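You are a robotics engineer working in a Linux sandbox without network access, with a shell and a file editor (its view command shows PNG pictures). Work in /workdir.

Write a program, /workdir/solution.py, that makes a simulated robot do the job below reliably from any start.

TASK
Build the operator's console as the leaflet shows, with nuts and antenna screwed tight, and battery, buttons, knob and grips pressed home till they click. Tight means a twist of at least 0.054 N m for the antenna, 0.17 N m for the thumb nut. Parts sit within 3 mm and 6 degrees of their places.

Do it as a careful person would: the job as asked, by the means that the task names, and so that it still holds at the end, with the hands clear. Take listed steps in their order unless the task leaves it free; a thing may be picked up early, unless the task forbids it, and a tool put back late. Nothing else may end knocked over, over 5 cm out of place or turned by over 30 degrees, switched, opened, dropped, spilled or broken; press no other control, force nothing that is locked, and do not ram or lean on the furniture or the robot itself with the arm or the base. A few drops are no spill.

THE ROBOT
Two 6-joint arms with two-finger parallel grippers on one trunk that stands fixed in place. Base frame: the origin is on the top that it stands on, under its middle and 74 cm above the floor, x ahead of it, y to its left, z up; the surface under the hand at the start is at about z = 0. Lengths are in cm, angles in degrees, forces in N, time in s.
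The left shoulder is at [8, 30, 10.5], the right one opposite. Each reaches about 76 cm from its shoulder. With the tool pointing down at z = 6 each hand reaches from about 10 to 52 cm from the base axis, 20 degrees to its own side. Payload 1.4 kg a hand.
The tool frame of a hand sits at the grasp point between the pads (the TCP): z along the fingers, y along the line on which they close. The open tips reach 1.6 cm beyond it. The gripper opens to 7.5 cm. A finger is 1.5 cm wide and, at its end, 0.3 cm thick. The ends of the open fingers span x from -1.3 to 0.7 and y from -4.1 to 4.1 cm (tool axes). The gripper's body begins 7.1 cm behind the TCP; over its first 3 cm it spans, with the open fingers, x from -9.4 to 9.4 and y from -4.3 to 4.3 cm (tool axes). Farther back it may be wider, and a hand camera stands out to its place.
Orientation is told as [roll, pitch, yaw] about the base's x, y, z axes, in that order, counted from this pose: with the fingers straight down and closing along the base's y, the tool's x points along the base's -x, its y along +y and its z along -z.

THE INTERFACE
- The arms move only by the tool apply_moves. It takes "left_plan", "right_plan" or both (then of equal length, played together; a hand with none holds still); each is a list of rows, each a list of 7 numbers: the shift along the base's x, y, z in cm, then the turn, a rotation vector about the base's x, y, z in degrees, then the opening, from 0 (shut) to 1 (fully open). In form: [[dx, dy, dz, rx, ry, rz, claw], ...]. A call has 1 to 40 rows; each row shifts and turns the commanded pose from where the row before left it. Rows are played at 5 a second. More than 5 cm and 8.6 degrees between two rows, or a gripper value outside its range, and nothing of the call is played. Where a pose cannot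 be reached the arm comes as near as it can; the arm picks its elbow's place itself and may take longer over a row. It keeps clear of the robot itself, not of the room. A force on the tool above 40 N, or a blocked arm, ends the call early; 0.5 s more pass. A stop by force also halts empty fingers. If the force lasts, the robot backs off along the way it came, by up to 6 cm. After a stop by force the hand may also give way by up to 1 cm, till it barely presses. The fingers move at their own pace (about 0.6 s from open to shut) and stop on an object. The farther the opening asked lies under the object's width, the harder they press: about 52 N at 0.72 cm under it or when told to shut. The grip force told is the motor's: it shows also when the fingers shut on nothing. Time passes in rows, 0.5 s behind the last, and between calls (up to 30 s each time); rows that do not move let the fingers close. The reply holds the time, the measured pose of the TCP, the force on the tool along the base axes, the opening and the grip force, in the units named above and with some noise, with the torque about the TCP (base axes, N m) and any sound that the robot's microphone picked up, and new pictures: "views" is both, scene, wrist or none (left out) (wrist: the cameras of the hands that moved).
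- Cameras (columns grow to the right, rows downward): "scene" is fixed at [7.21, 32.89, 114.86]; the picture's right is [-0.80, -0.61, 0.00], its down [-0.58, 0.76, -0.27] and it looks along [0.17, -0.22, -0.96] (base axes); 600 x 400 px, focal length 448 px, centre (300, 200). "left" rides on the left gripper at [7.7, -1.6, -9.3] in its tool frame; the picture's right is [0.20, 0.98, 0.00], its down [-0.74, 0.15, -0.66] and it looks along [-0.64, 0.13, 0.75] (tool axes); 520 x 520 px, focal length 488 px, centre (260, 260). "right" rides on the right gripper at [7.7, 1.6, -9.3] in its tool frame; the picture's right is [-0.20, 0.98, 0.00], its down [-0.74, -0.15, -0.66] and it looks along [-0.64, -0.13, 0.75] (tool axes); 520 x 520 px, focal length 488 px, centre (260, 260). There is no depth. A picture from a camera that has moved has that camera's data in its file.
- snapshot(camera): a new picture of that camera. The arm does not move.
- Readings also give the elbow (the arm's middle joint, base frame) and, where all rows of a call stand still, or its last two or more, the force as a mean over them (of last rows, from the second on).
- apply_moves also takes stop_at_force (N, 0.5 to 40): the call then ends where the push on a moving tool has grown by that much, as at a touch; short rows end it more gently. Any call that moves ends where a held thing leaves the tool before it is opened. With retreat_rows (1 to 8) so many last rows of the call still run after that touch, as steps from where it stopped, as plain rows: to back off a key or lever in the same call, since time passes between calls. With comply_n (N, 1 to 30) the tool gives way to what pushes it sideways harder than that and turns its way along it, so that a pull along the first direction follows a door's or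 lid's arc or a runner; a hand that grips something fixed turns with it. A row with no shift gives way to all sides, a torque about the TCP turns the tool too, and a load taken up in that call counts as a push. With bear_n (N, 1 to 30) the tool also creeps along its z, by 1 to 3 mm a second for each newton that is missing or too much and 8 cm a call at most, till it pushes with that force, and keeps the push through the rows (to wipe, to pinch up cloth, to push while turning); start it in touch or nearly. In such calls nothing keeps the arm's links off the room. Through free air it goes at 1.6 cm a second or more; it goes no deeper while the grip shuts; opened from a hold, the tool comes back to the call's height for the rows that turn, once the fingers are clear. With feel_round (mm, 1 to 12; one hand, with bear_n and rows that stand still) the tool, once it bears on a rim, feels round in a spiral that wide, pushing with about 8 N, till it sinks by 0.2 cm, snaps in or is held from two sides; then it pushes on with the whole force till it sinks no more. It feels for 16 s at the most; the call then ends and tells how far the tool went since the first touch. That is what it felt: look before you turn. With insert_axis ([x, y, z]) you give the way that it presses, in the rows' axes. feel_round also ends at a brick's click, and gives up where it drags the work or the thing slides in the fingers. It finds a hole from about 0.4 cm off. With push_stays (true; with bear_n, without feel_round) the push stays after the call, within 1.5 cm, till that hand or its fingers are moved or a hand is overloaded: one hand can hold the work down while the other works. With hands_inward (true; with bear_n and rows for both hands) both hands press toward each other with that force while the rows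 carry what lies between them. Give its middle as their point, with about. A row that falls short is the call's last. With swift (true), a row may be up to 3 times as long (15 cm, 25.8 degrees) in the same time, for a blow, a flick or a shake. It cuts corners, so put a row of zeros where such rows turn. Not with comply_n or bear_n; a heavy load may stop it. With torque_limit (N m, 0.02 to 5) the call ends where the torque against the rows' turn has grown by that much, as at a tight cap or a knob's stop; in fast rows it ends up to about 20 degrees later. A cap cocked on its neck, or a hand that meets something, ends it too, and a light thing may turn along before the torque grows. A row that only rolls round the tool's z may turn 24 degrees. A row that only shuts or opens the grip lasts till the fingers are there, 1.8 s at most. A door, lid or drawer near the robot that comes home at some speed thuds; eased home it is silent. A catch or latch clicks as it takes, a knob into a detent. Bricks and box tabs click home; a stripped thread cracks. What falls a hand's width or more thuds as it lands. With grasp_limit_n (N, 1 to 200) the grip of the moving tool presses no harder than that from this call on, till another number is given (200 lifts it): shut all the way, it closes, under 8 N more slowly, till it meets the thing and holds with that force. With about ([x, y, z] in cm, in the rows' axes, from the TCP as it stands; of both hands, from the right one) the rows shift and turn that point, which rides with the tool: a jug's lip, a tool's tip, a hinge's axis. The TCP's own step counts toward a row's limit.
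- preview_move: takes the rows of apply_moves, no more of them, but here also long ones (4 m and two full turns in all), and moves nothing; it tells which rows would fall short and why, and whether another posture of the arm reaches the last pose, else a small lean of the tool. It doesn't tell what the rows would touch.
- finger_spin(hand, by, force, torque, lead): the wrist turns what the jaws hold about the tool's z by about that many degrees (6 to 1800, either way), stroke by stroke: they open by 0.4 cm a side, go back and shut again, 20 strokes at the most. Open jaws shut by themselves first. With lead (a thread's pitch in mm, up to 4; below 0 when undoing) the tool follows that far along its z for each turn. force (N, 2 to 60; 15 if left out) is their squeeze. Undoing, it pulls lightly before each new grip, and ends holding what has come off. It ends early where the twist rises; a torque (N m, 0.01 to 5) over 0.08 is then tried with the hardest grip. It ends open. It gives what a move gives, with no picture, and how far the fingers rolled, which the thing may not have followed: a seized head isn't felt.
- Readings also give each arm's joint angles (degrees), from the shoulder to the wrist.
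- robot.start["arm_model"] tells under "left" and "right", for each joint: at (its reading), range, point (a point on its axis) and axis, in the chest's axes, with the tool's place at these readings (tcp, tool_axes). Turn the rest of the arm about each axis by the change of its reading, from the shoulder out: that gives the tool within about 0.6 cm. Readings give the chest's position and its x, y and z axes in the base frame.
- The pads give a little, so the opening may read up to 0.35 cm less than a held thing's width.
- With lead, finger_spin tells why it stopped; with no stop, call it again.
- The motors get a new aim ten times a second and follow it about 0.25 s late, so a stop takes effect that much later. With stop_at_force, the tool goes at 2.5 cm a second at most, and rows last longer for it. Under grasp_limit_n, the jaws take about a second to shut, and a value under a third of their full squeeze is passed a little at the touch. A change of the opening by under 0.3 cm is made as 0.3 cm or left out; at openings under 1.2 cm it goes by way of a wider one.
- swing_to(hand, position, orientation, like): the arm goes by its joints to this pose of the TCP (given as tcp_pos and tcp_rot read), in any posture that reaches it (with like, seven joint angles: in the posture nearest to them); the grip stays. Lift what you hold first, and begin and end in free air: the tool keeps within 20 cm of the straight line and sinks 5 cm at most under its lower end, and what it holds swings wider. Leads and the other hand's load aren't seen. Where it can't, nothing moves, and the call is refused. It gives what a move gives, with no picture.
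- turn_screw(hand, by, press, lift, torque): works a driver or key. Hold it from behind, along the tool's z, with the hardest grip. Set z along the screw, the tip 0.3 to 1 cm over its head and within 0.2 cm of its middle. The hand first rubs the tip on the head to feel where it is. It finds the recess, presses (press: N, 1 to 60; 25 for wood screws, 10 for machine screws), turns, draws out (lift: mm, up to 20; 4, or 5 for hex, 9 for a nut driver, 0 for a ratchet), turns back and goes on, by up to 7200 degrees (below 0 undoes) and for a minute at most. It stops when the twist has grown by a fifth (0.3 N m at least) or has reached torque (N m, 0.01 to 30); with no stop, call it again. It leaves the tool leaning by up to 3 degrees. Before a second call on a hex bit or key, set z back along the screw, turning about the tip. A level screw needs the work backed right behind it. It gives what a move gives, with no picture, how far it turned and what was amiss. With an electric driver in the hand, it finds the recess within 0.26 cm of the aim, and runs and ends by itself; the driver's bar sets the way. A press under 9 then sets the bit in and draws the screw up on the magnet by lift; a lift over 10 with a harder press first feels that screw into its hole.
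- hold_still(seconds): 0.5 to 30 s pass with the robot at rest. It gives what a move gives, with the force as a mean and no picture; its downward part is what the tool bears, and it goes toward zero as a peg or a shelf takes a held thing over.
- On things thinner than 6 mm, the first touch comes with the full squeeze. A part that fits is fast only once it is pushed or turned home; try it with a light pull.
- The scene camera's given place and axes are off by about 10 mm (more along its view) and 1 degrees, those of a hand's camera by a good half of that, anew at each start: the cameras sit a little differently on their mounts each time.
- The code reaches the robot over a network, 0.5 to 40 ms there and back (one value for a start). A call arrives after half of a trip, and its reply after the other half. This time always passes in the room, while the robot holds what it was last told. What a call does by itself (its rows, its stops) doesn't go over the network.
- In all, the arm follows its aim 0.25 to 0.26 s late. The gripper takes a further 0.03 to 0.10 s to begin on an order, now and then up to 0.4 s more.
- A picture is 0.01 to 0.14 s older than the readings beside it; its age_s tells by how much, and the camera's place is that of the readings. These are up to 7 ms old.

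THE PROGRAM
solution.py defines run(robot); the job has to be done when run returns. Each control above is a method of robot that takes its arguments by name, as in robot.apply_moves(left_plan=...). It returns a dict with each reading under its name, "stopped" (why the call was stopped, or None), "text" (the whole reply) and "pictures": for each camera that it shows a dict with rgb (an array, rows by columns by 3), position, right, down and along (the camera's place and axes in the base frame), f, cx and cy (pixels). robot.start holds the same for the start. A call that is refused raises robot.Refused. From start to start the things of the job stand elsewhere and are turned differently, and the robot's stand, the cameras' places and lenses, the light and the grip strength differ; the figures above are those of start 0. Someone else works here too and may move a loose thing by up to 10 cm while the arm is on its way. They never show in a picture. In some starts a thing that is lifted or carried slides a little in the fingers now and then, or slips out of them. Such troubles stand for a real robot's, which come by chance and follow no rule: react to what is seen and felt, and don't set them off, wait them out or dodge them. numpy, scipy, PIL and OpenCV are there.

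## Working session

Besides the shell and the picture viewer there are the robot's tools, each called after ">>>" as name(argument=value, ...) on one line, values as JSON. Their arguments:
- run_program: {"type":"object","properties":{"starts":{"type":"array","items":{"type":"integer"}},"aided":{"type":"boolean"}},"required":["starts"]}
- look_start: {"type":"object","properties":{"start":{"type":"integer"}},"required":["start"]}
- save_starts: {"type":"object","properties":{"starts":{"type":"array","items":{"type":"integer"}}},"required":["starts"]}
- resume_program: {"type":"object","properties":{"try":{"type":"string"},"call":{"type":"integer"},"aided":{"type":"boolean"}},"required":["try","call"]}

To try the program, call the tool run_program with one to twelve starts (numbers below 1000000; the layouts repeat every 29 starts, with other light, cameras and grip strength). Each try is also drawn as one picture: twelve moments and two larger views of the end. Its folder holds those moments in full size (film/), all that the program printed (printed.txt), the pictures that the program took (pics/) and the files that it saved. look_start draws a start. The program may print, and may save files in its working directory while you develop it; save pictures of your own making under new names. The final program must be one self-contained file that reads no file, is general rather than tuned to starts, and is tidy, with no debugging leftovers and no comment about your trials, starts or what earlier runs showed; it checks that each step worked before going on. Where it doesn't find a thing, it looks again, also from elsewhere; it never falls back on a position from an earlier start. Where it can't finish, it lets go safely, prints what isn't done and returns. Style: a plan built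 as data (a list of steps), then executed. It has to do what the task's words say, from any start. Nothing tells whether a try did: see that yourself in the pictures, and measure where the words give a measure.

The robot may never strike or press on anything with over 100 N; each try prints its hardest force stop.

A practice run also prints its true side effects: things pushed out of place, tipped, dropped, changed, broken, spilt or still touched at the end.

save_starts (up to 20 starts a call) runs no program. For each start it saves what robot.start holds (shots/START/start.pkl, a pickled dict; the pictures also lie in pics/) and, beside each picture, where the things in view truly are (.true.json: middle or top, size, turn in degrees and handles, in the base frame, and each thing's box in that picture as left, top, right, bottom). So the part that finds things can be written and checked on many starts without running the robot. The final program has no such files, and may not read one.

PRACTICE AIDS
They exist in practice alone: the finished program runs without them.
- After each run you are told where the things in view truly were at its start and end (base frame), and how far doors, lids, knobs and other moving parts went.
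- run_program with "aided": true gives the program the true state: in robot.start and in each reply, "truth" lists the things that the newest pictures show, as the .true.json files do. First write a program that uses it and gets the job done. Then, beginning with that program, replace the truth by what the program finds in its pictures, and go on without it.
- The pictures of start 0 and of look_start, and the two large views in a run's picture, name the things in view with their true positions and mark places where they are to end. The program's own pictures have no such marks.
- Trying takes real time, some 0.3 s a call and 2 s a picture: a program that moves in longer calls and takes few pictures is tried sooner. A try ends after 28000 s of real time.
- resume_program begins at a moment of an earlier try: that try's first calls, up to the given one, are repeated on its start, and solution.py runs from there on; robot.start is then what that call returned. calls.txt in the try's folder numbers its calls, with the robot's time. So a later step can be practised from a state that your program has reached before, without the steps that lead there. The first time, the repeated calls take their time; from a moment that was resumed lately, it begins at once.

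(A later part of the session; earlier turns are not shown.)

```bash
cd /workdir; cat src/h_plan.py src/e_world.py
```

```text
# ----------------------------------------------------------------------------------------------
# The plan, in the leaflet's order
# ----------------------------------------------------------------------------------------------

# A part goes onto a base at a place in the console; its underside first meets that at entry and ends at seat.
Step = namedtuple("Step", "part base place entry seat action")

PLAN = [
    *[Step("joystick module", "case", at, POCKET, FLOOR, "lay") for at in STICKS],
    Step("radio module", "case", RADIO, POCKET, FLOOR, "lay"),
    Step("battery", "case", BATTERY, POCKET, FLOOR, "press"),
    Step("circuit board", "case", (0, 0), 2.1, STANDOFF, "lay"),
    Step("face panel", "case", (0, 0), STUD, RIM, "lay"),
    *[Step("thumb nut", "case", at, STUD, FACE, "screw") for at in STUDS],
    Step("antenna", "radio module", RADIO, STEM, 4.5, "screw"),
    *[Step(name + " button", "circuit board", at, STEM, 4.6, "press") for name, (_, at) in KEYS.items()],
    Step("stop button", "circuit board", STOP, STEM, 4.6, "press"),
    Step("dial knob", "circuit board", DIAL, STEM, 4.5, "press"),
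    *[Step("dust boot", "joystick module", at, STICK, FACE, "lay") for at in STICKS],
    *[Step("ball grip", "joystick module", at, STICK, 7.0, "press") for at in STICKS],
]


# ----------------------------------------------------------------------------------------------
# Choosing a hand and a grip, and a place to set a part down where no single grip will do
# ----------------------------------------------------------------------------------------------

LEANS = np.array([0, 8, -8, 16, -16, 25, -25, 35, -35, 45, -45])
LEAN_COST = {"lay": 0.08, "press": 0.25, "screw": 1e3}
RELAY_COST = 9.0
GAPE, LET_GO = 1.8, 0.8
Grip = namedtuple("Grip", "arm tool width")


def grips_of(kind):
    """Poses of the tool on a part, and the part's width there, as (like turns, unlike turns, leans) arrays."""
    yaws = np.arange(0, 360, 90 if kind.period else 15).reshape(-1, max(kind.period // 90, 1))
    tools = np.array([pose(UP * kind.level, turn([0, 0, yaw]) @ turn([0, -lean, 0]) @ DOWN) @ pose(-PAD)
                      for yaw in yaws.ravel() for lean in LEANS]).reshape(*yaws.shape, len(LEANS), 4, 4)
    widths = np.array(kind.widths)[yaws // 90 % len(kind.widths)]
    return tools, np.broadcast_to(widths[..., None], tools.shape[:3])


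def rate(room, tools, openings, rise, spare=0.12):
    """The costs of working at these poses of the tool, coming straight down from rise above them."""
    arm, flat = room.arm, tools.reshape(-1, 4, 4)
    openings, costs = np.broadcast_to(openings, tools.shape[:-2]).ravel(), np.full(len(flat), np.inf)
    postures, margins = arm.posture(flat)
    least = 1.5 + 12 * spare
    usable = np.flatnonzero(margins > least)
    if len(usable):
        margins[usable] = np.minimum(margins[usable], arm.posture(pose(UP * rise) @ flat[usable], postures[usable])[1])
        usable = usable[margins[usable] > least]
    for opening in np.unique(openings[usable]):
        chosen = usable[openings[usable] == opening]
        balls = room.balls(postures[chosen], hand_cloud(opening))
        shifts = [np.pad(room.retreat(flat[chosen], height), ((0, 0), (0, 1)))[:, None] for height in (0, 1.5, 4)]
        gaps = np.min([room.gaps(balls + shift, table=False).min(1) for shift in shifts], axis=0)
        sight = np.degrees(np.arccos(-(flat[chosen] @ arm.mount())[:, 2, 2]))
        cost = 25 / margins[chosen] + 8 * (1 - gaps).clip(0) ** 2 + (sight - 45).clip(0) / 5
        costs[chosen] = np.where(np.minimum(gaps, (balls[..., 2] - balls[..., 3]).min(1)) > spare, cost, np.inf)
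    return costs.reshape(tools.shape[:-2])


def free_places(room, kind, arms, near):
    """Free places on the table for a thing, those first that suit these arms."""
    frames = np.array([pose([x, y, 0], yaw=yaw) for x in range(13, 50, 2) for y in range(-48, 49, 2)
                       for yaw in range(0, kind.period or 1, 30)])
    spots = frames[:, :2, 3]
    strain = sum(((np.linalg.norm(spots - arm.chain.pivots[0, :2], axis=1) - 33) / 6) ** 2 for arm in arms)
    strain += np.linalg.norm(spots - near, axis=1) / 20
    cloud = part_cloud(kind, np.eye(4))
    cloud = cloud[cloud[:, 2] < 0.5][::2 if kind.shape.size > 10 else 1, :3]
    chosen = []
    for frame in frames[strain.argsort()]:
        if all(norm(frame[:2, 3] - other[:2, 3]) > 3.5 or abs(yaw_of(inv(frame) @ other)) > 20 for other in chosen):
            gap = room.gaps(np.c_[carry(frame, cloud), np.zeros(len(cloud))], table=False).min()
            if gap > (1.2 if kind.shape.size > 10 else 2.4):
                chosen.append(frame)
                yield frame


class Planner:
    """The cheapest way for a loose thing to a seat: its cost, the grip and, if it needs one, a relay on the table."""

    def __init__(self, rooms, thing, seat, step):
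        self.rooms, self.thing, kind = rooms, thing, thing.kind
        self.tools, self.widths = grips_of(kind)
        self.frame = rooms[0].arm.world.frame(thing)
        rise = max(step.entry - step.seat + 1, 3.2 if kind.name == "face panel" else 0)
        self.drops = np.array([rate(room, seat @ self.tools, self.widths + LET_GO, rise) for room in rooms]).min(1)
        self.drops += LEAN_COST[step.action] * np.abs(LEANS)
        self.picks = self.takes(self.tools)
        self.cost, self.grip = self.pair(self.picks, self.drops, self.tools, True)
        self.relay = None
        if self.cost > self.drops.min() + RELAY_COST + 3:
            self.seek_relay(*self.awkward_picks())

    def on_table(self, frame, tools):
        return np.array([rate(room, frame @ tools, self.widths + GAPE, 1.5) for room in self.rooms])

    def takes(self, tools):
        """The costs of taking the thing where it is; grips like those that have failed cost more."""
        costs = self.on_table(self.frame, tools)
        for side, axes in self.thing.failures:
            costs[side] += 5 * (((self.frame @ tools)[..., :3, :3] * axes).sum((-1, -2)) > 2.85)
        return costs

    def awkward_picks(self):
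        """Where the hand has no room to take a thing squarely, it tilts across its jaws."""
        anywhere = np.zeros(self.drops.shape)
        choices = [(self.pair(self.picks, anywhere, self.tools, True)[0], self.picks, self.tools)]
        for tilt in (9, -9, 16, -16) if choices[0][0] > 7 else ():
            tools = pose(UP * 0.025 * abs(tilt)) @ self.tools @ pose(PAD, turn([tilt, 0, 0])) @ pose(-PAD)
            picks = self.takes(tools) + 3 + 0.25 * abs(tilt)
            choices.append((self.pair(picks, anywhere, tools, True)[0], picks, tools))
        return min(choices, key=lambda choice: choice[0])[1:]

    def pair(self, picks, drops, tools, ask=False):
        """The best grip for both ends of a carry. Those that the robot, if asked, does not permit are struck out."""
        while True:
            totals = picks + drops[:, None] + 0.03 * np.abs(LEANS)
            best = np.unravel_index(totals.argmin(), totals.shape)
            room, tool, width = self.rooms[best[0]], tools[best[1:]], self.widths[best[1:]]
            if not ask or np.isinf(totals[best]) or room.permits(self.frame @ tool, width + GAPE):
                return totals[best], Grip(room.arm, tool, width)
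            picks[best] = np.inf

    def seek_relay(self, picks, tools):
        least = picks.min() + self.drops.min() + RELAY_COST
        arms = [self.rooms[costs.reshape(2, -1).min(1).argmin()].arm for costs in (picks, self.drops)]
        places = free_places(self.rooms[0], self.thing.kind, arms, self.frame[:2, 3])
        for count, frame in zip(range(60 if np.isfinite(least) else 0), places):
            there = self.on_table(frame, self.tools)
            first, grip = self.pair(picks, there.min(1), tools, True)
            cost = first + self.pair(there, self.drops, self.tools)[0] + RELAY_COST - 4
            if cost < self.cost:
                self.cost, self.grip, self.relay = cost, grip, frame
            if self.cost < least + 0.3 * count:
                return
# ----------------------------------------------------------------------------------------------
# The world: one Kalman filter holds the errors of both arms and the places of all things
# ----------------------------------------------------------------------------------------------

OFFSETS, SLACK, MOUNT, STAND = (np.arange(6) + 6 * part for part in range(4))
ARM_DOUBT = np.r_[[2, 2, 2, 2.5, 2.5, 3], [0.08, 0.04, 0.05, 0.08, 0.08, 0.1],
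                  [0.45, 0.45, 0.8, 0.5, 0.5, 0.5], [0.25, 0.25, 0.5, 0.5, 0.8, 0.1]]
FLAT = [0, 1, 5]


class Thing:
    """Its place is x, y and yaw on the table or, once fitted, in the case; rest is its pose on that place."""

    def __init__(self, kind, slots):
        self.kind, self.slots = kind, slots
        self.rest, self.parent, self.step, self.known = np.eye(4), None, None, False
        self.failures = []


class World:
    def __init__(self):
        kinds = [kind for kind in KINDS.values() for _ in range(kind.count)]
        first = 2 * len(ARM_DOUBT)
        self.things = [Thing(kind, first + 3 * number + np.arange(3)) for number, kind in enumerate(kinds)]
        self.case, self.hints = self.things[0], []
        self.cov = np.diag(np.r_[ARM_DOUBT, ARM_DOUBT, np.ones(3 * len(kinds))] ** 2)
        self.state = np.zeros(len(self.cov))

    def forget(self, slots, values, spreads):
        self.cov[slots, :] = self.cov[:, slots] = 0
        self.state[slots], self.cov[slots, slots] = values, np.square(spreads)

    def loosen(self, slots, spreads):
        self.cov[slots, slots] += np.square(spreads)

    def put(self, thing, place, spreads=(3, 3, 20), rest=None, parent=None):
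        thing.rest, thing.parent, thing.known = np.eye(4) if rest is None else rest, parent, True
        thing.failures = []
        self.forget(thing.slots, place, spreads)

    def lose(self, thing, near):
        """A thing is not where it was thought to be; the search for it will begin near that place."""
        thing.known, thing.parent, thing.step = False, None, None
        self.hints.append((2.0, thing.kind.name, near))

    def ground(self, thing):
        x, y, yaw = self.state[thing.slots]
        return (self.ground(thing.parent) if thing.parent else np.eye(4)) @ pose([x, y, 0], yaw=yaw)

    def frame(self, thing):
        return self.ground(thing) @ thing.rest

    def loose(self, name):
        return [thing for thing in self.things if thing.kind.name == name and thing.known and not thing.parent]

    def slopes(self, arm, frame, thing=None):
        """How the pose of a frame, as the arm's camera sees it, changes with each entry of the state."""
        slopes = np.zeros((6, len(self.state)))
        _, pivots, axes = arm.chain.links(arm.true(arm.link))
        local = inv(frame) @ arm.stand()
        axes = axes @ local[:3, :3].T
        joints = np.c_[np.radians(np.cross(carry(local, pivots), axes)), axes].T
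        slopes[:, arm.slots] = -np.c_[joints, joints, transfer(frame, arm.camera()), transfer(frame, arm.stand())]
        while thing:
            about = self.ground(thing) @ pose(yaw=-self.state[thing.slots[2]])
            slopes[:, thing.slots] = transfer(frame, about)[:, FLAT]
            thing = thing.parent
        return slopes

    def learn(self, slopes, doubt, step, gained):
        """Takes in a fit that began with this doubt and moved its pose by step."""
        link = self.cov @ slopes.T
        self.state += link @ np.linalg.solve(doubt, step)
        self.cov -= link @ np.linalg.solve(np.eye(6) + gained @ doubt, gained) @ link.T
        self.cov = (self.cov + self.cov.T) / 2


def model_doubt(shape, frame):
    """What a fit cannot tell, because a shape is never quite the thing: mostly its distance and its tilt."""
    ray = carry(inv(frame), [0, 0, 0]) - shape.middle
    doubt = np.diag(np.r_[[0.012] * 3, [0.06 + 1.5 / shape.size] * 3] ** 2)
    doubt[:3, :3] += np.outer(ray, ray) * (0.002 + 0.025 / shape.size) ** 2
    return doubt


class Match:
    """A shape fitted to a picture, from a guess with the given doubt."""

    def __init__(self, picture, shape, guess, doubt, others, start=None):
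        self.doubt = doubt + model_doubt(shape, guess)
        ray = carry(guess, shape.middle) @ guess[:3, :3]
        blur = picture.focal / max(norm(ray), 8) * np.sqrt(np.linalg.eigvalsh(doubt[:3, :3])[-1])
        deep = 3 * np.sqrt(unit(ray) @ doubt[:3, :3] @ unit(ray))
        if start is not None:
            start = slide(picture, shape, start, 10, deep, others)[0]
        elif blur > 2.5:
            start = slide(picture, shape, guess, 3 * blur, deep, others)[0]
        self.frame, self.edges, self.gained = fit(picture, shape, guess, self.doubt, others, start)
        self.step = step_of(inv(guess) @ self.frame)
        self.surprise = float(self.step @ np.linalg.solve(self.doubt, self.step))
        self.sight = Sight(picture, shape, self.frame, others)
        self.merit = self.edges * self.sight.likeness * np.exp(-self.surprise / 60)
        self.good = self.edges > 0.5 and self.sight.likeness > 0.15 and self.surprise < 30

    def convinces(self, kind):
        """Whether the fit is good enough for a thing that was not expected there."""
        if not self.good or self.merit < 0.38 or self.sight.likeness < 0.4:
            return False
        if kind.shape.size > 10:
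            return self.sight.area > (10000 if kind.period else 3000)
        return self.edges > 0.58 and self.sight.share > 0.7 and self.sight.alone > 0.4


class Look:
    """Brings the world up to date with one picture of a hand's camera."""

    def __init__(self, world, arm, data):
        self.world, self.arm, self.seen, self.holding = world, arm, {}, False
        self.picture = picture = Picture(data, arm.gain)
        arm.gain, picture.up = picture.gain, arm.camera()[2, :3]
        world.forget(arm.slots[SLACK], 0, ARM_DOUBT[SLACK])
        world.loosen(arm.slots[OFFSETS], [0.02] * 6)
        world.loosen(world.case.slots, [0.02, 0.02, 0.05])
        hand = fingers(arm.opening)
        if not arm.mounted:
            self.find_fingers(hand)
        picture.hand = [(hand, inv(arm.mount()))]
        if arm.held:
            self.holding = self.follow_held()
            picture.hand.append((arm.held.kind.pinched(arm.opening), arm.hold))

    def body(self, thing):
        shape = thing.kind.pinched(self.arm.opening) if thing is self.arm.pinching else thing.kind.shape
        return shape, inv(self.arm.camera()) @ self.world.frame(thing)

    def around(self, shape, frame, things):
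        """Those of the things that overlap a shape in the picture."""
        box = self.picture.frames(shape, frame)
        bodies = [self.body(thing) for thing in things if thing.known and box]
        boxes = [self.picture.frames(*body) for body in bodies]
        return [body for body, other in zip(bodies, boxes)
                if other and (other[0] < box[1] + 10).all() and (other[1] > box[0] - 10).all()]

    def find_fingers(self, hand):
        """Where the fingers appear tells how the camera sits on the hand."""
        slopes = np.zeros((6, len(self.world.state)))
        slopes[:, self.arm.slots[MOUNT]] = -transfer(np.eye(4), self.arm.mount())
        match = Match(self.picture, hand, inv(self.arm.mount()), slopes @ self.world.cov @ slopes.T, [])
        note("fingers", self.arm.name, match.edges, match.surprise, match.step)  #dbg
        if match.edges > 0.62 and match.surprise < 30:
            self.world.learn(slopes, match.doubt, match.step, match.gained)
            self.arm.mounted = True

    def follow_held(self):
        """Checks that the part is still in the fingers, and takes note where it has slid in them."""
        arm = self.arm
        shape = arm.held.kind.pinched(arm.opening)
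        others = self.around(shape, arm.hold, self.world.things)
        about = transfer(arm.grip(), pose(PAD))
        match = None
        for scale in (1, 4):
            doubt = about @ np.diag((scale * np.array([0.03, 0.02, 0.08, 0.3, 2.0, 0.3])) ** 2) @ about.T
            wider = Match(self.picture, shape, arm.hold, doubt, others)
            note("  held", scale, "edges", wider.edges, "like", wider.sight.likeness, "surprise", wider.surprise, wider.step)  #dbg
            if not match or (wider.edges > match.edges + 0.12 and wider.surprise < 30):
                match = wider
            if match.edges > 0.75:
                break
        corners = [self.picture.project(carry(frame, shape.corners)) for frame in (arm.hold, match.frame)]
        drift = np.linalg.norm(corners[0] - corners[1], axis=1)[self.picture.inside(corners[0])].mean()
        if match.edges > 0.5 and drift > 2.2:
            note("SLID", shape.size, drift, match.step)  #dbg
            arm.hold = match.frame
        return match.edges > 0.2 and arm.opening > 0.5

    def track(self, thing, shift=0.0, start=None):
        """Fits a known thing where it should be, or within shift of that; forgets it where it has gone."""
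        world = self.world
        shape, frame = self.body(thing)
        others = self.around(shape, frame, [other for other in world.things if other is not thing])
        sight = Sight(self.picture, shape, frame, others)
        least = 0 if thing.parent and shape.size > 8 else 0.3 if shift else 0.5
        if sight.area < 200 or (sight.share < least and sight.area < 5000) or norm(frame[:3, 3]) > 65:
            return False
        slopes = world.slopes(self.arm, world.frame(thing), thing)
        spreads = np.array([shift, shift, min(10, 60 / shape.size) * shift])
        leeway = slopes[:, thing.slots] * spreads
        match = Match(self.picture, shape, frame, slopes @ world.cov @ slopes.T + leeway @ leeway.T, others, start)
        note("  track", thing.kind.name, shift, "edges", match.edges, "like", match.sight.likeness, "surprise", match.surprise, "share", sight.share, "bare", sight.bare, match.step[:3], match.good)  #dbg
        if match.good:
            world.loosen(thing.slots, spreads)
            world.learn(slopes, match.doubt, match.step, match.gained)
            self.seen[thing] = match
        elif not shift and not thing.parent:
            return self.track(thing, 0.7)
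        elif sight.bare > 0.6 and not thing.parent and thing is not world.case:
            thing.known = False
        return match.good

    def gauge(self, thing):
        """Fits a part that may not be down on its seat."""
        shape, frame = self.body(thing)
        slopes = self.world.slopes(self.arm, self.world.frame(thing), thing)
        doubt = slopes @ self.world.cov @ slopes.T + np.diag(np.square([0, 0, 0.3, 2, 2, 0]))
        others = self.around(shape, frame, [other for other in self.world.things if other is not thing])
        match = Match(self.picture, shape, frame, doubt, others)
        note("GAUGE", thing.kind.name, "edges", match.edges, "like", match.sight.likeness, "surprise", match.surprise, "share", match.sight.share, match.step)  #dbg
        return match

    def track_all(self):
        for thing in self.world.things:
            if thing.known and self.picture.frames(*self.body(thing)):
                self.track(thing)

    def on_table(self, pixels, height):
        camera = self.arm.camera()
        rays = self.picture.rays(pixels) @ camera[:3, :3].T
        return camera[:3, 3] + rays * (height - camera[2, 3]) / np.minimum(rays[..., 2:], -0.05)

    def height_doubt(self):
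        slopes = self.world.slopes(self.arm, pose(self.on_table(self.picture.centre, 0)))[2]
        return np.sqrt(slopes @ self.world.cov @ slopes)

    def place_of(self, frame, rest):
        """The place on the table that a pose in the camera's frame stands for."""
        ground = frame @ inv(rest)
        return [*self.on_table(self.picture.project(ground[:3, 3]), 0)[:2], yaw_of(self.arm.camera() @ ground)]

    def blobs(self):
        """The patches that are neither table nor anything seen, largest first, each with its outline."""
        picture = self.picture
        taken = picture.cover([*picture.hand, *(self.body(thing) for thing in self.seen)])
        taken = cv2.dilate(taken, np.ones((9, 9), np.uint8)) > 0
        mask = cv2.morphologyEx((~picture.bare & ~taken).astype(np.uint8), cv2.MORPH_OPEN, np.ones((3, 3), np.uint8))
        free = cv2.erode((~taken).astype(np.uint8), np.ones((5, 5), np.uint8), borderValue=0) > 0
        count, labels, stats, _ = cv2.connectedComponentsWithStats(mask)
        for number in sorted(range(1, count), key=lambda number: -stats[number, 4]):
            if stats[number, 4] > 120:
                blob = (labels == number).astype(np.uint8)
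                outline = max(cv2.findContours(blob, cv2.RETR_EXTERNAL, cv2.CHAIN_APPROX_NONE)[0], key=len)[:, 0]
                yield np.argwhere(blob)[:, ::-1], outline, free[outline[:, 1], outline[:, 0]]

    def guesses(self, kind, pixels, outline, free):
        """The poses, in the camera's frame, in which a thing of this kind could have made the patch."""
        shape, whole, deep = kind.shape, free.mean() > 0.9, 2.5 * self.height_doubt()
        chords = np.roll(self.on_table(outline, 1), -8, 0) - self.on_table(outline, 1)
        square = np.degrees(np.angle(((chords[:, 0] + 1j * chords[:, 1]) ** 4)[free & np.roll(free, -8)].sum())) / 4
        for rest in [np.eye(4)]:
            middle = carry(rest, shape.middle)
            spot = self.on_table(pixels.mean(0), 0.7 * middle[2])
            yaws = square + np.arange(0, kind.period or 1, 90)
            for yaw in np.r_[yaws - 22, yaws, yaws + 22] if kind.period and shape.size < 16 else yaws:
                frame = inv(self.arm.camera()) @ pose([*spot[:2], 0], yaw=yaw) @ pose([*-middle[:2], 0]) @ rest
                area = Sight(self.picture, shape, frame).area
                if (0.3 if whole else 0.2) * area < len(pixels) < 2.2 * area:
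                    reach = shape.size * (0.18 if whole else 0.32) * self.picture.focal / norm(frame[:3, 3])
                    yield *slide(self.picture, shape, frame, reach, deep), rest

    def identify(self, kind, pixels, outline, free):
        """The best fits of a kind to a patch, or to what the patch has of its colours, each with its rest."""
        every = len(pixels) // 1500 + 1
        colours = self.picture.smooth[pixels[::every, 1], pixels[::every, 0]]
        similar = np.repeat(likeness(colours[:, None], 0.85 * kind.palette).max(1) > 0.4, every)[:len(pixels)]
        pixels = pixels if similar.mean() > 0.55 else pixels[similar]
        if len(pixels) < 120:
            return
        for frame, _, rest in sorted(self.guesses(kind, pixels, outline, free), key=lambda guess: -guess[1])[:3]:
            x, y, yaw = self.place_of(frame, rest)
            ground = pose([x, y, 0], yaw=yaw)
            slopes = self.world.slopes(self.arm, ground @ rest)
            leeway = transfer(ground @ rest, ground)[:, FLAT] * [0.5, 0.5, min(12, 80 / kind.shape.size)]
            doubt = slopes @ self.world.cov @ slopes.T + leeway @ leeway.T
            frame = inv(self.arm.camera()) @ ground @ rest
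            yield Match(self.picture, kind.shape, frame, doubt, self.around(kind.shape, frame, self.seen), frame), rest

    def discover(self):
        """Finds out what the patches are that nothing accounts for."""
        tried = set()
        while blob := next((blob for blob in self.blobs() if len(blob[0]) not in tried), None):
            tried.add(len(blob[0]))
            if norm(self.on_table(blob[0].mean(0), 0) - self.arm.camera()[:3, 3]) < 60:
                self.explain(blob)

    def explain(self, blob):
        world, found = self.world, []
        for kind in KINDS.values():
            missing = [thing for thing in world.things if thing.kind is kind and thing not in self.seen
                       and not thing.parent and thing is not self.arm.held]
            if missing:
                found += [(match, rest, missing) for match, rest in self.identify(kind, *blob)]
        note(" blob", len(blob[0]), self.on_table(blob[0].mean(0), 0)[:2], [(e[2][0].kind.name, f'{e[0].merit:.2f} {e[0].edges:.2f} {e[0].sight.share:.2f}') for e in sorted(found, key=lambda e: -e[0].merit)[:3]])  #dbg
        match, rest, missing = max(found, key=lambda entry: entry[0].merit, default=(None, None, None))
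        if not match:
            return
        kind, place = missing[0].kind, self.place_of(match.frame, rest)
        rival = max((entry[0].merit for entry in found if entry[2][0].kind is not kind), default=0)
        askew = kind.name == "leaflet" and abs(wrap(place[2] + 90)) > 30
        if match.convinces(kind) and match.merit > 1.25 * rival and not askew:
            thing = min(missing, key=lambda one: norm(world.state[one.slots[:2]] - place[:2]) if one.known else 3)
            note(" FOUND", thing.kind.name, np.array(place), thing.known and world.state[thing.slots])  #dbg
            world.put(thing, place, (10, 10, 60), rest)
            self.track(thing, start=match.frame)
        elif match.merit > 0.15:
            world.hints.append((match.merit, kind.name, place))
```

```bash
cd /workdir; cat src/c_vision.py harness.py x_run.py; cat ed.py lk.py sheet.py t27.py
```

```text
# ----------------------------------------------------------------------------------------------
# Vision: the edges that a shape should show are matched to those of a picture
# ----------------------------------------------------------------------------------------------

def hue(colours):
    """Two measures of tint and one of brightness."""
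    colours = np.asarray(colours, np.float32)
    logs = np.log(colours + 0.3 * colours.mean(-1, keepdims=True) + 6)
    return np.stack([logs[..., 0] - logs[..., 1], logs[..., 2] - logs[..., 1], logs.mean(-1)], -1)


def likeness(seen, expected):
    seen, expected = hue(seen), hue(expected)
    tint = 0.085 + 0.24 * np.linalg.norm(expected[..., :2], axis=-1)
    gaps = seen - expected
    return np.exp(-0.5 * ((gaps[..., :2] ** 2).sum(-1) / tint ** 2 + (gaps[..., 2] / 0.6) ** 2))


class Picture:
    """A hand camera's picture, balanced on the table's colour. The rows that show the gripper's body are cut off."""

    def __init__(self, data, gain):
        self.smooth = cv2.GaussianBlur(np.asarray(data["rgb"], np.float32)[:-44], (0, 0), 0.7)
        pixels = self.smooth[::4, ::4].reshape(-1, 3)
        tints = hue(pixels * gain)
        for tolerance in (0.125, 0.06):
            table = (np.linalg.norm(tints[:, :2] - hue(TABLE)[:2], axis=1) < tolerance) & (tints[:, 2] > 4.35)
            if table.mean() > 0.06:
                gain = (TABLE / np.median(pixels[table], axis=0)).astype(np.float32)
                tints = hue(pixels * gain)
        self.gain = gain
        self.smooth *= gain
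        self.focal = float(data["f"])
        self.centre = np.array([data["cx"], data["cy"]], float) - 0.5
        self.size = np.array(self.smooth.shape[1::-1])
        self.up = -UP
        self.hand = []

    def project(self, points):
        return self.centre + self.focal * points[..., :2] / np.maximum(points[..., 2:], 0.5)

    def rays(self, pixels):
        pixels = np.asarray(pixels, float)
        return np.concatenate([(pixels - self.centre) / self.focal, np.ones(pixels.shape[:-1] + (1,))], -1)

    def inside(self, pixels, border=4):
        return ((pixels > border) & (pixels < self.size - 1 - border)).all(-1)

    def sample(self, pixels):
        grid = np.ascontiguousarray(pixels, np.float32)
        return cv2.remap(self.smooth, grid, None, cv2.INTER_LINEAR, borderMode=cv2.BORDER_REPLICATE)

    @cached_property
    def bare(self):
        """Where the picture shows the table, lit or in shadow."""
        tints = hue(cv2.GaussianBlur(self.smooth, (0, 0), 1.2)) - hue(TABLE)
        return (np.linalg.norm(tints[..., :2], axis=-1) < 0.095) & (np.abs(tints[..., 2] + 0.2) < 0.8)

    @cached_property
    def slopes(self):
        half = cv2.pyrDown(self.smooth)
        both = np.dstack([cv2.Sobel(half, cv2.CV_32F, *order, scale=1 / 8) for order in ((1, 0), (0, 1))])
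        return np.pad(both / (np.linalg.norm(both, axis=2, keepdims=True) + 4), ((64, 64), (64, 64), (0, 0)))

    def frames(self, shape, frame):
        """The corners of the box in which a shape appears, or None where it is out of view."""
        points = carry(frame, shape.corners)
        flat = self.project(points[points[:, 2] > 2])
        if len(flat) and (flat.max(0) > 0).all() and (flat.min(0) < self.size).all():
            return flat.min(0), flat.max(0)
        return None

    def cover(self, bodies):
        mask = np.zeros(self.size[::-1], np.uint8)
        for shape, frame in bodies:
            for rings, _ in shape.solids:
                flat = np.clip(self.project(carry(frame, rings.reshape(-1, 3))), -5000, 5000)
                cv2.fillConvexPoly(mask, cv2.convexHull(flat.round().astype(np.int32)), 1)
        return mask

    def cast(self, bodies, pixels):
        """Depth, colour, shading and body number of what (shape, pose) pairs would show at the pixels."""
        depth, owner = np.full(len(pixels), np.inf), np.full(len(pixels), -1)
        colour, shade = np.tile(np.array(TABLE, float), (len(pixels), 1)), np.full((len(pixels), 1), 0.8)
        rays = self.rays(pixels)
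        for number, (shape, frame) in enumerate(bodies):
            flat = self.project(carry(frame, shape.corners))
            starts = [span[0] for span in shape.spans]
            low, high = np.minimum.reduceat(flat, starts), np.maximum.reduceat(flat, starts)
            near = ((pixels[:, 0] >= low[:, :1]) & (pixels[:, 0] <= high[:, :1])
                    & (pixels[:, 1] >= low[:, 1:]) & (pixels[:, 1] <= high[:, 1:]))
            normals = shape.normals @ frame[:3, :3].T
            offsets = shape.offsets + normals @ frame[:3, 3]
            light = 0.72 + 0.28 * normals @ self.up
            for solid in np.flatnonzero(near.any(1)):
                _, first, last = shape.spans[solid]
                chosen = np.flatnonzero(near[solid])
                slope = rays[chosen] @ normals[first:last].T
                reach = offsets[first:last] / np.where(slope == 0, 1e-12, slope)
                entries = np.where(slope < 0, reach, 0.0)
                face, entry = entries.argmax(1), entries.max(1)
                hit = (entry < np.where(slope >= 0, reach, np.inf).min(1)) & (entry < depth[chosen]) & (entry > 0)
                chosen = chosen[hit]
                depth[chosen], owner[chosen] = entry[hit], number
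                colour[chosen], shade[chosen, 0] = shape.colours[solid], light[first + face[hit]]
        return depth, colour, shade, owner


class Edges:
    """Points on the visible edges of a shape, each with the change of colour to expect across it."""

    def __init__(self, picture, shape, frame, others=(), most=700):
        facing = shape.normals @ inv(frame)[:3, 3] > shape.offsets
        one, two = facing[shape.edges[:, 2]], facing[shape.edges[:, 3]]
        ends = shape.edges[(one ^ two) | (shape.sharp & one), :2]
        corners = carry(frame, shape.corners)
        ends = ends[(corners[ends, 2] > 2).all(1)]
        flat = picture.project(corners)
        along = flat[ends[:, 1]] - flat[ends[:, 0]]
        lengths = np.linalg.norm(along, axis=1)
        total = np.r_[0, np.cumsum(lengths)]
        marks = np.arange(1.0, total[-1], np.clip(total[-1] / (3 * most), 2.0, 8.0))
        which = np.searchsorted(total, marks) - 1
        share = ((marks - total[which]) / lengths[which])[:, None]
        ends, across = ends[which], unit(along[which]) @ [[0, 1], [-1, 0]]
        points = corners[ends[:, 0]] * (1 - share) + corners[ends[:, 1]] * share
        pixels = picture.project(points)
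        keep = np.flatnonzero(picture.inside(pixels))
        probes = pixels[keep] + across[keep] * np.array([0, 0.8, -0.8])[:, None, None]
        depth, colour, shade, _ = picture.cast([(shape, frame), *others, *picture.hand], probes.reshape(-1, 2))
        depth, (_, one, two) = depth.reshape(3, -1), (colour * shade).reshape(3, -1, 3)
        sides = np.array([one - two, 0.6 * one - two, one - 0.6 * two, 0.33 * one - two, one - 0.33 * two]).transpose(1, 0, 2)
        strength = np.linalg.norm(one - two, axis=1)
        painted = np.linalg.norm(np.subtract(*colour.reshape(3, -1, 3)[1:]), axis=1) > 0
        sides[~painted] = sides[~painted, :1]
        good = np.flatnonzero((depth[0] > points[keep, 2] - 0.08) & (strength > 14)
                              & (depth[1:].min(0) > points[keep, 2] - 0.6))
        good = good[::len(good) // most + 1]
        keep = keep[good]
        self.picture, self.ends, self.share, self.across = picture, ends[keep], share[keep], across[keep]
        self.local, self.pixels = carry(inv(frame), points[keep]), pixels[keep]
        self.contrasts, self.strength, self.trust = unit(sides[good]), strength[good], 0.3 + 0.7 * painted[good]

    def __len__(self):
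        return len(self.pixels)

    def scan(self, reach):
        """Finds the picture's edges of the expected colour change within reach pixels of each point."""
        steps = np.arange(-reach - 1.5, reach + 1.6, 0.5)
        line = self.pixels[:, None] + steps[:, None] * self.across[:, None]
        side = (self.across @ [[0, 1], [-1, 0]])[:, None]
        profile = (self.picture.sample(line + side) + self.picture.sample(line - side)) / 2
        slope = profile[:, 2:] - profile[:, :-2]
        response = (slope @ self.contrasts.swapaxes(1, 2) * [1, 0.8, 0.8, 0.7, 0.7]).max(-1).clip(0)
        response = response ** 3 / ((slope ** 2).sum(-1) + 1e-6)
        left, middle, right = response[:, :-2], response[:, 1:-1], response[:, 2:]
        peak = (middle > left) & (middle >= right) & (middle > 1.5)
        self.offsets = steps[2:-2] + np.where(peak, (left - right) / (4 * (left + right - 2 * middle) - 1e-9), 0)
        self.merit = peak * middle ** 2 / (middle ** 2 + (2.5 + 0.04 * self.strength[:, None]) ** 2)

    def shift(self, frame):
        """How far each point lies across its edge at this pose, and how that changes with a small step."""
        points = carry(frame, self.local)
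        moved_by = ((self.picture.project(points) - self.pixels) * self.across).sum(1)
        pull = np.c_[self.across, -(self.across * points[:, :2]).sum(1) / points[:, 2]]
        pull = (pull * self.picture.focal / points[:, 2:]) @ frame[:3, :3]
        return moved_by, np.c_[pull, np.radians(np.cross(self.local, pull))]

    def match(self, moved_by, spread):
        """The likeliest distance from each point to its edge, and the weight that it deserves."""
        gaps = self.offsets - moved_by[:, None]
        odds = self.merit * np.exp(-0.5 * np.minimum((gaps / spread) ** 2, 60))
        total = odds.sum(1)
        return (odds * gaps).sum(1) / (total + 1e-9), total / (total + 0.3)


class Sight:
    """How much of a shape should be in view, and whether its colours or those of the table are there."""

    def __init__(self, picture, shape, frame, others=()):
        self.share = self.area = self.likeness = self.bare = self.alone = 0.0
        box = picture.frames(shape, frame)
        if box is None:
            return
        low, high = np.maximum(box[0] - 5, -300), np.minimum(box[1] + 5, picture.size + 300)
        grid = low + (high - low) * (np.indices((26, 26)).reshape(2, -1).T + 0.5) / 26
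        depth, colour, shade, owner = picture.cast([(shape, frame)], grid)
        free = picture.inside(grid, 1) & (picture.cast([*others, *picture.hand], grid)[0] >= depth)
        shown, beside = free & (owner == 0), free & (owner < 0)
        if shown.any():
            bare = picture.bare[tuple(np.clip(grid, 0, picture.size - 1).astype(int).T[::-1])]
            self.share, self.area = shown.sum() / (owner == 0).sum(), shown.mean() * np.prod(high - low)
            self.likeness = float(likeness(picture.sample(grid[None, shown])[0], (colour * shade)[shown]).mean())
            self.bare, self.alone = bare[shown].mean(), bare[beside].sum() / max(beside.sum(), 1)


def fit(picture, shape, guess, doubt, others=(), start=None, reach=8):
    """Refines a pose in the camera's frame; doubt is the covariance of the guess, in the shape's axes.

    Returns the pose, the share of the expected edges that were found, and the information gained.
    """
    frame, prior = guess if start is None else start, np.linalg.inv(doubt)
    score, gained = 0.0, np.zeros((6, 6))
    for spreads in (np.geomspace(reach / 1.8, 1.2, 10), [1.3, 1.0, 0.8, 0.8, 0.7, 0.7]):
        edges = Edges(picture, shape, frame, others)
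        if len(edges) < 12:
            return frame, 0.0, np.zeros((6, 6))
        edges.scan(np.ceil(2 * spreads[0]))
        for spread in spreads:
            moved_by, slopes = edges.shift(frame)
            gaps, weights = edges.match(moved_by, spread)
            weighted = slopes.T * weights * edges.trust / (spread ** 2 * (1.5 + len(edges) / 100))
            gained = weighted @ slopes
            step = np.linalg.solve(gained + prior, weighted @ gaps - prior @ step_of(inv(guess) @ frame))
            frame = frame @ nudge(step)
        found = weights * np.exp(-0.5 * (gaps / 0.9) ** 2)
        score = 1.35 * np.average(found, weights=np.minimum(edges.strength, 80) * edges.trust)
    return frame, score, gained


def slide(picture, shape, frame, reach, deep=0.0, others=()):
    """Shifts a pose by up to reach pixels across the line of sight and deep cm along it, to where it matches best."""
    edges = Edges(picture, shape, frame, others, most=160)
    if len(edges) < 12:
        return frame, 0.0
    span, middle = int(min(reach / 2 + 1, 63)), carry(frame, edges.local.mean(0))
    wanted = (edges.across[:, :, None] * edges.contrasts[:, :1]).reshape(-1, 6)
    wanted = (wanted * np.sqrt(edges.trust[:, None])).astype(np.float32)
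    count = int(deep / norm(middle) * norm(edges.pixels.std(0)) / 3 + 0.5)
    results = []
    for depth in np.arange(-count, count + 1) * deep / (count + 0.5):
        trial = pose(unit(middle) * depth) @ frame
        pixels = np.clip(picture.project(carry(trial, edges.local)), 0, picture.size - 1)
        votes = np.zeros((2 * span + 1, 2 * span + 1), np.float32)
        for (column, row), change in zip(np.round(pixels / 2).astype(int) + 64, wanted):
            window = picture.slopes[row - span:row + span + 1, column - span:column + span + 1]
            votes += np.maximum(window @ change, 0) ** 2
        row, column = np.unravel_index(votes.argmax(), votes.shape)
        target = picture.rays(picture.project(middle) + 2.0 * np.array([column - span, row - span]))
        swing = np.degrees(np.cross(unit(middle), unit(target)))
        results.append((pose(axes=turn(swing)) @ trial, votes.max() / (edges.trust.sum() + 10)))
    return max(results, key=lambda result: result[1])
# development only: logging around the real program
import pickle as _pk, time as _tm, os as _os
np.set_printoptions(precision=2, suppress=True, linewidth=220)
_LOG = None
_STATE = dict(calls=0, clock=0.0, looks=0, last=None)
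def note(*items):
    global _LOG
    if _LOG is None: _LOG = open(_os.environ.get("NOTES", "notes.txt"), "w", buffering=1)
    print(f"[{_STATE['calls']} {_STATE['clock']:.0f}s]", *(f"{x:.2f}" if isinstance(x, (float, np.floating)) else x for x in items), file=_LOG)
def _pack(reply):
    d = {k: v for k, v in reply.items() if k != "pictures"}
    d["pictures"] = {c: {**{a: b for a, b in p.items() if a != "rgb"}, "png": cv2.imencode(".png", p["rgb"][:, :, ::-1])[1]} for c, p in (reply.get("pictures") or {}).items()}
    return d
class Recorder:
    def __init__(s, robot, calls=0):
        s._r = robot; s.start = robot.start; s.Refused = robot.Refused; _STATE["calls"] = calls
        s._f = open("log.pkl", "wb"); _pk.dump(("start", {}, _pack(robot.start)), s._f)
    def __getattr__(s, name):
        if name.startswith("_"): raise AttributeError(name)
        def call(**k):
            reply = getattr(s._r, name)(**k)
            _STATE["calls"] += 1; _STATE["clock"] = reply.get("clock", _STATE["clock"])
            _pk.dump((name, k, _pack(reply)), s._f); s._f.flush()
            extra = [l for l in reply["text"].split("\n") if l and not l.startswith(("clock", "left", "right", "chest", "taken", "stops so far"))]
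            if extra and name not in ("snapshot", "preview_move"): note("TEXT", name, extra)
            return reply
        return call
def shown(look):
    P = look.picture; im = (255 * np.clip(P.smooth[:, :, ::-1] / 200, 0, 1) ** 0.7).astype(np.uint8)
    im = cv2.resize(im, None, fx=2, fy=2, interpolation=cv2.INTER_CUBIC)
    things = [t for t in look.world.things if t.known and P.frames(*look.body(t))]
    hand = P.hand
    items = [(*look.body(t), look.around(*look.body(t), [o for o in things if o is not t]), (255, 0, 255) if t in look.seen else (0, 0, 255), hand) for t in things]
    items += [(*b, [], (0, 255, 0), [h for h in hand if h is not b]) for b in hand]
    for shape, frame, others, colour, P.hand in items:
        for px in Edges(P, shape, frame, others, most=500).pixels:
            x, y = np.round((px + .5) * 2 - .5).astype(int); im[y:y + 2, x:x + 2] = colour
    P.hand = hand
    _os.makedirs("looks", exist_ok=True); cv2.imwrite(f"looks/{_STATE['calls']:04d}.jpg", im, [1, 88])
    if _STATE.get("dump") is None: _STATE["dump"] = open("looks.pkl", "wb")
    w, a = look.world, look.arm
    _pk.dump(dict(call=_STATE["calls"], arm=a.name, camera=a.camera(), mount=a.mount(), opening=a.opening, gain=a.gain, held=a.held and (a.held.kind.name, a.hold, a.felt),
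                  things=[(t.kind.name, w.frame(t), t in look.seen, t.step and t.step.place) for t in w.things if t.known]), _STATE["dump"]); _STATE["dump"].flush()
    note("LOOK", look.arm.name, look.arm.tool()[:3, 3], "seen", [t.kind.name for t in look.seen])

def checkpoint(job, index):
    robot = job.robot; job.robot = None
    for a in job.arms: a.robot = None; a.reply = None
    class P(_pk.Pickler):
        def persistent_id(s, o):
            if isinstance(o, Kind): return ("kind", o.name)
            if isinstance(o, Step): return ("step", next(i for i, x in enumerate(PLAN) if x is o))
            if isinstance(o, type) and globals().get(o.__name__) is o: return ("class", o.__name__)
        def reducer_override(s, o):
            if type(o) in (Job, Arm, World, Thing, Chain): return object.__new__, (type(o),), o.__dict__
            return NotImplemented
    with open(f"ck{index:02d}.pkl", "wb") as f: P(f).dump((job, _STATE["calls"]))
    job.robot = robot
    for a in job.arms: a.robot = robot
    note("CHECKPOINT", index, "call", _STATE["calls"])
def restore(robot, path):
    class U(_pk.Unpickler):
        def persistent_load(s, k): return KINDS[k[1]] if k[0] == "kind" else PLAN[k[1]] if k[0] == "step" else globals()[k[1]]
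    job, calls = U(open(path, "rb")).load()
    job.robot = Recorder(robot, calls)
    for a in job.arms: a.robot = job.robot; a.__dict__.setdefault("clicked", False); a.__dict__.setdefault("pinching", None)
    for t in job.world.things: t.__dict__.setdefault("failures", [])
    return job
def tell(job, reply, names):
    for t in reply.get("truth") or []:
        if t["name"] in names and t["foot_top_z"][0] > 0.2: note("TRUTH", t["name"], np.array(t["centre"]), t.get("yaw"), "tilt", t.get("tilt"), "foot", t["foot_top_z"])
RESUME=None;UPTO=19
def run(robot):
    import traceback
    if RESUME: job=restore(robot,f'/workdir/runs/{RESUME[0]}/ck{RESUME[1]:02d}.pkl');first=RESUME[1]
    else:
        job=Job(Recorder(robot));first=0
        job.begin()
    n=first
    try:
        for n in range(first,UPTO):
            checkpoint(job,n)
            if not job.install(PLAN[n]):
                print('FAILED step',n)
                if n<=5: break
        else:
            checkpoint(job,UPTO)
            for arm in job.arms: job.travel(arm,PARK)
    except Exception as e:
        print('step',n,repr(e));note(traceback.format_exc())
    print('cpu',round(_tm.process_time()))
def sub(p,a,b,n=1):
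    p='/workdir/'+p;s=open(p).read();assert s.count(a)>=1,(p,a);assert n==0 or s.count(a)==n,(p,a,s.count(a));open(p,'w').write(s.replace(a,b))
# lk.py RUN half call... : raw (top) and overlay (bottom) crops round the fingertips -> tmp/c.png
import sys,pickle,cv2,numpy as np
run=sys.argv[1];h=int(sys.argv[2]);calls=list(map(int,sys.argv[3:]))
f=open(f'/workdir/runs/{run}/log.pkl','rb');n=int(open(f'/workdir/runs/{run}/notes.txt').read(12)[1:].split()[0]);P={}
while True:
    try: name,k,r=pickle.load(f)
    except EOFError: break
    for c,p in r['pictures'].items():
        if c!='scene' and n in calls: P[n]=p['png']
    n+=1
cols=[];S=min(400,1500//len(calls))
for n in calls:
    y0,y1,x0,x1=max(0,245-h),min(476,245+h),max(0,260-h),260+h
    im=cv2.imdecode(P[n],1)[y0:y1,x0:x1];im=(255*np.clip(im/200,0,1)**0.6).astype(np.uint8)
    ov=cv2.imread(f'/workdir/runs/{run}/looks/{n:04d}.jpg');ov=np.zeros_like(im) if ov is None else ov[2*y0:2*y1,2*x0:2*x1]
    col=np.vstack([cv2.resize(i,(S,S*(y1-y0)//(x1-x0)),interpolation=cv2.INTER_AREA if i.shape[1]>S else cv2.INTER_CUBIC) for i in (im,ov)]);cv2.putText(col,str(n),(4,16),0,.55,(255,255,0),1);cols.append(col)
cv2.imwrite('/workdir/tmp/c.png',np.hstack(cols))
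import sys,cv2,numpy as np,glob
# sheet.py RUN scale n1 n2 ... [RUN2 n...] : overlay pictures side by side
run=sys.argv[1];ims=[]
sc=float(sys.argv[2])
for n in sys.argv[3:]:
    if 'start' in n: run=n;continue
    im=cv2.imread((f'/workdir/scratch/{run[2:]}' if run[:2]=='s/' else f'/workdir/runs/{run}')+f'/looks/{int(n):04d}.jpg')
    if im is None: print('no',n);continue
    im=cv2.resize(im,None,fx=sc,fy=sc,interpolation=cv2.INTER_AREA);cv2.putText(im,n,(5,20),0,.7,(255,255,255),2);ims.append(im)
k=min(len(ims),int(1600/ims[0].shape[1]))
while len(ims)%k: ims.append(ims[0]*0)
cv2.imwrite('/workdir/tmp/s.png',np.vstack([np.hstack(ims[i:i+k]) for i in range(0,len(ims),k)]))
exec(open('/workdir/replay.py').read())
cases=pickle.load(open('/workdir/tmp/cases.pkl','rb'))
Room.permits=lambda s,t,o:True
for s in map(int,sys.argv[1:]):
    r=R();r.start=pickle.load(open(f'/workdir/shots/{s}/start.pkl','rb'));job=Job(r);w=job.world
    c=cases[s];w.put(w.case,c);job.wall=c[1]+58;w.put(w.things[1],(c[0]+24.5,c[1],-90))
    for n,p,y in truths(s):
        ts=[t for t in w.things if t.kind.name==n]
        if any(t.known and norm(w.state[t.slots[:2]]-p[:2])<1 for t in ts): continue
        t=next((t for t in ts if not t.known),None)
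        if t: w.put(t,(*p[:2],y))
    out=[];t0=_tm.process_time();rng=np.random.default_rng(s)
    for st in PLAN:
        seat=w.frame(w.case)@pose([*st.place,st.seat]);txt=''
        if not w.loose(st.part):
            t=next(t for t in w.things if t.kind.name==st.part and not t.known);w.put(t,(20,[-12,12][s%2],0));txt='?'
        for k in range(3):
            P=min((Planner([job.room(a,t) for a in job.arms],t,seat,st) for t in w.loose(st.part)),key=lambda p:p.cost)
            lean=np.degrees(np.arcsin(-(P.grip.tool[:3,0])[2]))
            txt+=f'{P.grip.arm.name[0]}{lean:.0f}'+(f'({P.cost:.0f})' if P.cost>12+8*(P.relay is not None) else '')
            if P.relay is None: break
            txt+='>';w.put(P.thing,(*P.relay[:2,3],yaw_of(P.relay)))
        w.put(P.thing,(*st.place,0),rest=pose(UP*st.seat),parent=w.case);txt=txt.replace('-0','0');out+=[st.part[:4]+':'+txt]*('(' in txt or '>' in txt or st.part[0]=='f')
    print(s,f'{c[0]:.0f},{c[1]:.0f}',*out,f'{_tm.process_time()-t0:.0f}s',flush=True)
```

```bash
cd /workdir; cp -r src backup/src_04; awk '/CHECKPOINT 5 /,/CHECKPOINT 6 /' runs/029_start7/notes.txt | grep -E "PLAN|GRIP|SUNK|PUSH|TRUTH|GAUGE|SLID|DONE|TROUBLE|TEXT|home|held" | sed 's/  */ /g; s/\[ /[/g' | cut -c1-200 | tail -50; for s in 2 3 4 5 8 9 10 11 12; do echo == $s; awk '/CHECKPOINT 5 /,/CHECKPOINT 6 /' runs/029_start$s/notes.txt | grep -E "SUNK|PUSH|GAUGE" | sed 's/  */ /g; s/\[ /[/g' | cut -c1-160; done
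```

```text
[166 258s] PLAN face panel 11.95 left [45.55 17.62] lean [16. -0.] None
[168 264s] home 10.62 over 7.31 tilt 9.82
[170 266s] home 3.74 over 0.49 tilt 0.62
[172 268s] home 0.80 over 0.38 tilt 0.41
[175 271s] GRIP face panel left opening 2.38 pad in part [0.07 0. 1.39] off [-0.09 -0.01 -0.07 -0.46 -0.46 -0.07]
[176 274s] held 1 edges 0.68 like 0.68 surprise 0.06 [-0.01 0. 0. -0.02 0.09 0.04]
[176 274s] held 4 edges 0.67 like 0.68 surprise 0.00 [-0. 0. 0. -0. 0.1 0.03]
[176 274s] home 12.04 over 2.63 tilt 3.79
[179 278s] held 1 edges 0.68 like 0.69 surprise 2.81 [-0.04 -0.01 0.02 -0.37 1.58 0.3 ]
[179 278s] held 4 edges 0.67 like 0.69 surprise 0.21 [-0.04 -0.01 0.01 -0.38 1.54 0.33]
[179 278s] SLID 29.21 3.00 [-0.04 -0.01 0.02 -0.37 1.58 0.3 ]
[179 278s] home 11.45 over 2.45 tilt 3.25
[186 288s] held 1 edges 0.66 like 0.68 surprise 1.11 [-0.04 -0. 0.01 -0.07 1.5 0.24]
[186 288s] held 4 edges 0.67 like 0.68 surprise 0.07 [-0.04 -0. 0.01 -0.08 1.49 0.24]
[186 288s] SLID 29.21 2.78 [-0.04 -0. 0.01 -0.07 1.5 0.24]
[186 288s] home 10.09 over 2.53 tilt 2.68
[193 297s] held 1 edges 0.67 like 0.66 surprise 0.96 [-0.05 0. 0.01 -0.03 1.92 0.06]
[193 297s] held 4 edges 0.67 like 0.66 surprise 0.07 [-0.06 0. 0.01 -0.05 1.92 0.06]
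[193 297s] SLID 29.21 3.49 [-0.05 0. 0.01 -0.03 1.92 0.06]
[193 297s] home 9.57 over 2.50 tilt 3.09
[200 307s] held 1 edges 0.67 like 0.63 surprise 0.90 [-0.03 -0.01 0. -0.13 1.18 0.21]
[200 307s] held 4 edges 0.68 like 0.63 surprise 0.06 [-0.03 -0.01 0. -0.13 1.18 0.2 ]
[200 307s] SLID 29.21 2.33 [-0.03 -0.01 0. -0.13 1.18 0.21]
[200 307s] home 6.39 over 2.77 tilt 0.44
[207 316s] held 1 edges 0.69 like 0.60 surprise 11.22 [0.12 0.02 0. 0.54 -4.74 -0.56]
[207 316s] held 4 edges 0.69 like 0.60 surprise 0.80 [0.12 0.02 0. 0.58 -4.74 -0.58]
[207 316s] SLID 29.21 9.13 [0.12 0.02 0. 0.54 -4.74 -0.56]
[207 316s] home 8.97 over 1.50 tilt 6.05
[214 326s] held 1 edges 0.68 like 0.68 surprise 1.19 [0.06 0. -0.01 -0.04 -2.15 -0.02]
[214 326s] held 4 edges 0.67 like 0.68 surprise 0.07 [0.05 0. -0. -0.05 -2.11 -0.03]
[214 326s] SLID 29.21 3.83 [0.06 0. -0.01 -0.04 -2.15 -0.02]
[214 326s] home 1.53 over -0.41 tilt 2.10
[217 330s] held 1 edges 0.67 like 0.68 surprise 0.02 [-0.01 0. 0. 0. 0.03 -0.01]
[217 330s] held 4 edges 0.68 like 0.68 surprise 0.00 [-0.01 0. 0. -0. -0. 0.02]
[219 333s] held 1 edges 0.68 like 0.68 surprise 0.12 [0. 0. 0. -0.06 -0.3 -0.07]
[219 333s] held 4 edges 0.67 like 0.67 surprise 0.01 [0.01 -0. -0. -0.06 -0.36 -0.03]
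[219 333s] SUNK face panel [0, 0, 0] below entry 0.93 [0.1 0.02 0.5 -0.37 -1.53 0.54]
[219 333s] TRUTH face panel [31.5 -12. 5.5] -90.00 tilt 2 foot [4.0, 6.9]
[220 334s] PUSH lay [-0.01 0.02 0.44 -0.26 -1.7 0.6 ] [2.1, -4.3, 11.1]
[220 334s] TRUTH face panel [31.5 -12. 5.5] -90.00 tilt 2 foot [4.0, 6.9]
[223 337s] GAUGE face panel edges 0.85 like 0.74 surprise 5.74 share 0.32 [0.02 0.01 0.53 -2.6 -0.48 0.39]
[223 337s] TRUTH face panel [31.5 -12.1 5.5] -90.00 tilt 3 foot [4.0, 6.9]
[223 337s] DONE face panel
== 2
[202 292s] SUNK face panel [0, 0, 0] below entry 1.41 [-0.02 0. -0.01 -0.08 0.9 0.04]
[203 294s] PUSH lay [-0.03 -0. -0.12 -0.1 0.94 0.04] [-0.8, -0.1, 7.6]
[206 297s] GAUGE face panel edges 0.81 like 0.76 surprise 0.84 share 0.32 [0.04 0.05 0.08 0.13 0.26 0.14]
== 3
== 4
[272 406s] SUNK face panel [0, 0, 0] below entry 1.13 [-0. 0. 0.27 -1.32 0.67 0.01]
[273 407s] PUSH lay [0.12 0.13 0.17 -1.08 0.45 0.01] [-1.2, 2.0, 6.0]
[276 411s] GAUGE face panel edges 0.81 like 0.85 surprise 3.40 share 0.44 [0.09 -0.06 0.45 -0.79 -0.34 -0.04]
== 5
[191 293s] SUNK face panel [0, 0, 0] below entry 1.00 [-0.07 -0.11 0.4 -1.68 0.88 0. ]
[192 295s] PUSH lay [0.11 0.05 0.14 -1.45 0.46 0. ] [-1.1, -0.5, 6.7]
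[195 298s] GAUGE face panel edges 0.83 like 0.74 surprise 0.61 share 0.39 [0.06 0. 0.07 0.01 0.31 -0.04]
== 8
[232 336s] SUNK face panel [0, 0, 0] below entry 1.32 [-0.08 -0.06 0.08 -0.18 0.17 -0. ]
[233 337s] PUSH lay [-0.01 0. 0.01 -0.05 0.02 -0.01] [0.9, -2.6, 9.1]
[236 341s] GAUGE face panel edges 0.82 like 0.80 surprise 2.52 share 0.43 [-0.02 -0.13 0.26 -0.56 -0.02 -0.11]
== 9
[305 455s] SUNK face panel [0, 0, 0] below entry 1.26 [0.04 -0.02 0.14 -0.52 0.66 -0.14]
[306 456s] PUSH lay [0.05 -0.04 -0. -0.58 0.63 -0.14] [-0.8, -1.5, 7.2]
[309 460s] GAUGE face panel edges 0.83 like 0.74 surprise 0.53 share 0.38 [0.06 -0.01 0.02 -0.16 0.01 -0.1 ]
== 10
[180 283s] SUNK face panel [0, 0, 0] below entry 1.15 [-0. 0.02 0.25 -1.24 0.57 0.16]
[181 284s] PUSH lay [0.05 0.08 0.08 -1.14 0.47 0.16] [-1.9, -1.3, 4.6]
[184 288s] GAUGE face panel edges 0.87 like 0.80 surprise 0.37 share 0.39 [0.03 0.02 0.08 -0. 0.15 0.14]
== 11
[213 341s] SUNK face panel [0, 0, 0] below entry 1.12 [-0.05 0.01 0.28 -0.78 0.91 -0. ]
[214 343s] PUSH lay [0.11 0.1 0.04 -0.59 0.51 -0. ] [-0.2, 0.2, 5.5]
[217 346s] GAUGE face panel edges 0.85 like 0.63 surprise 2.53 share 0.45 [0.15 0.05 0.1 -0.64 -0.03 -0.07]
== 12
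[221 332s] SUNK face panel [0, 0, 0] below entry 1.10 [-0.06 -0.06 0.3 -1.54 0.36 -0.03]
[222 333s] PUSH lay [0.07 -0.03 0.19 -1.57 0.11 -0.04] [-2.5, 0.1, 5.6]
[225 337s] GAUGE face panel edges 0.85 like 0.78 surprise 1.14 share 0.37 [-0.07 -0.06 0.02 -0.06 0.23 -0.06]
```

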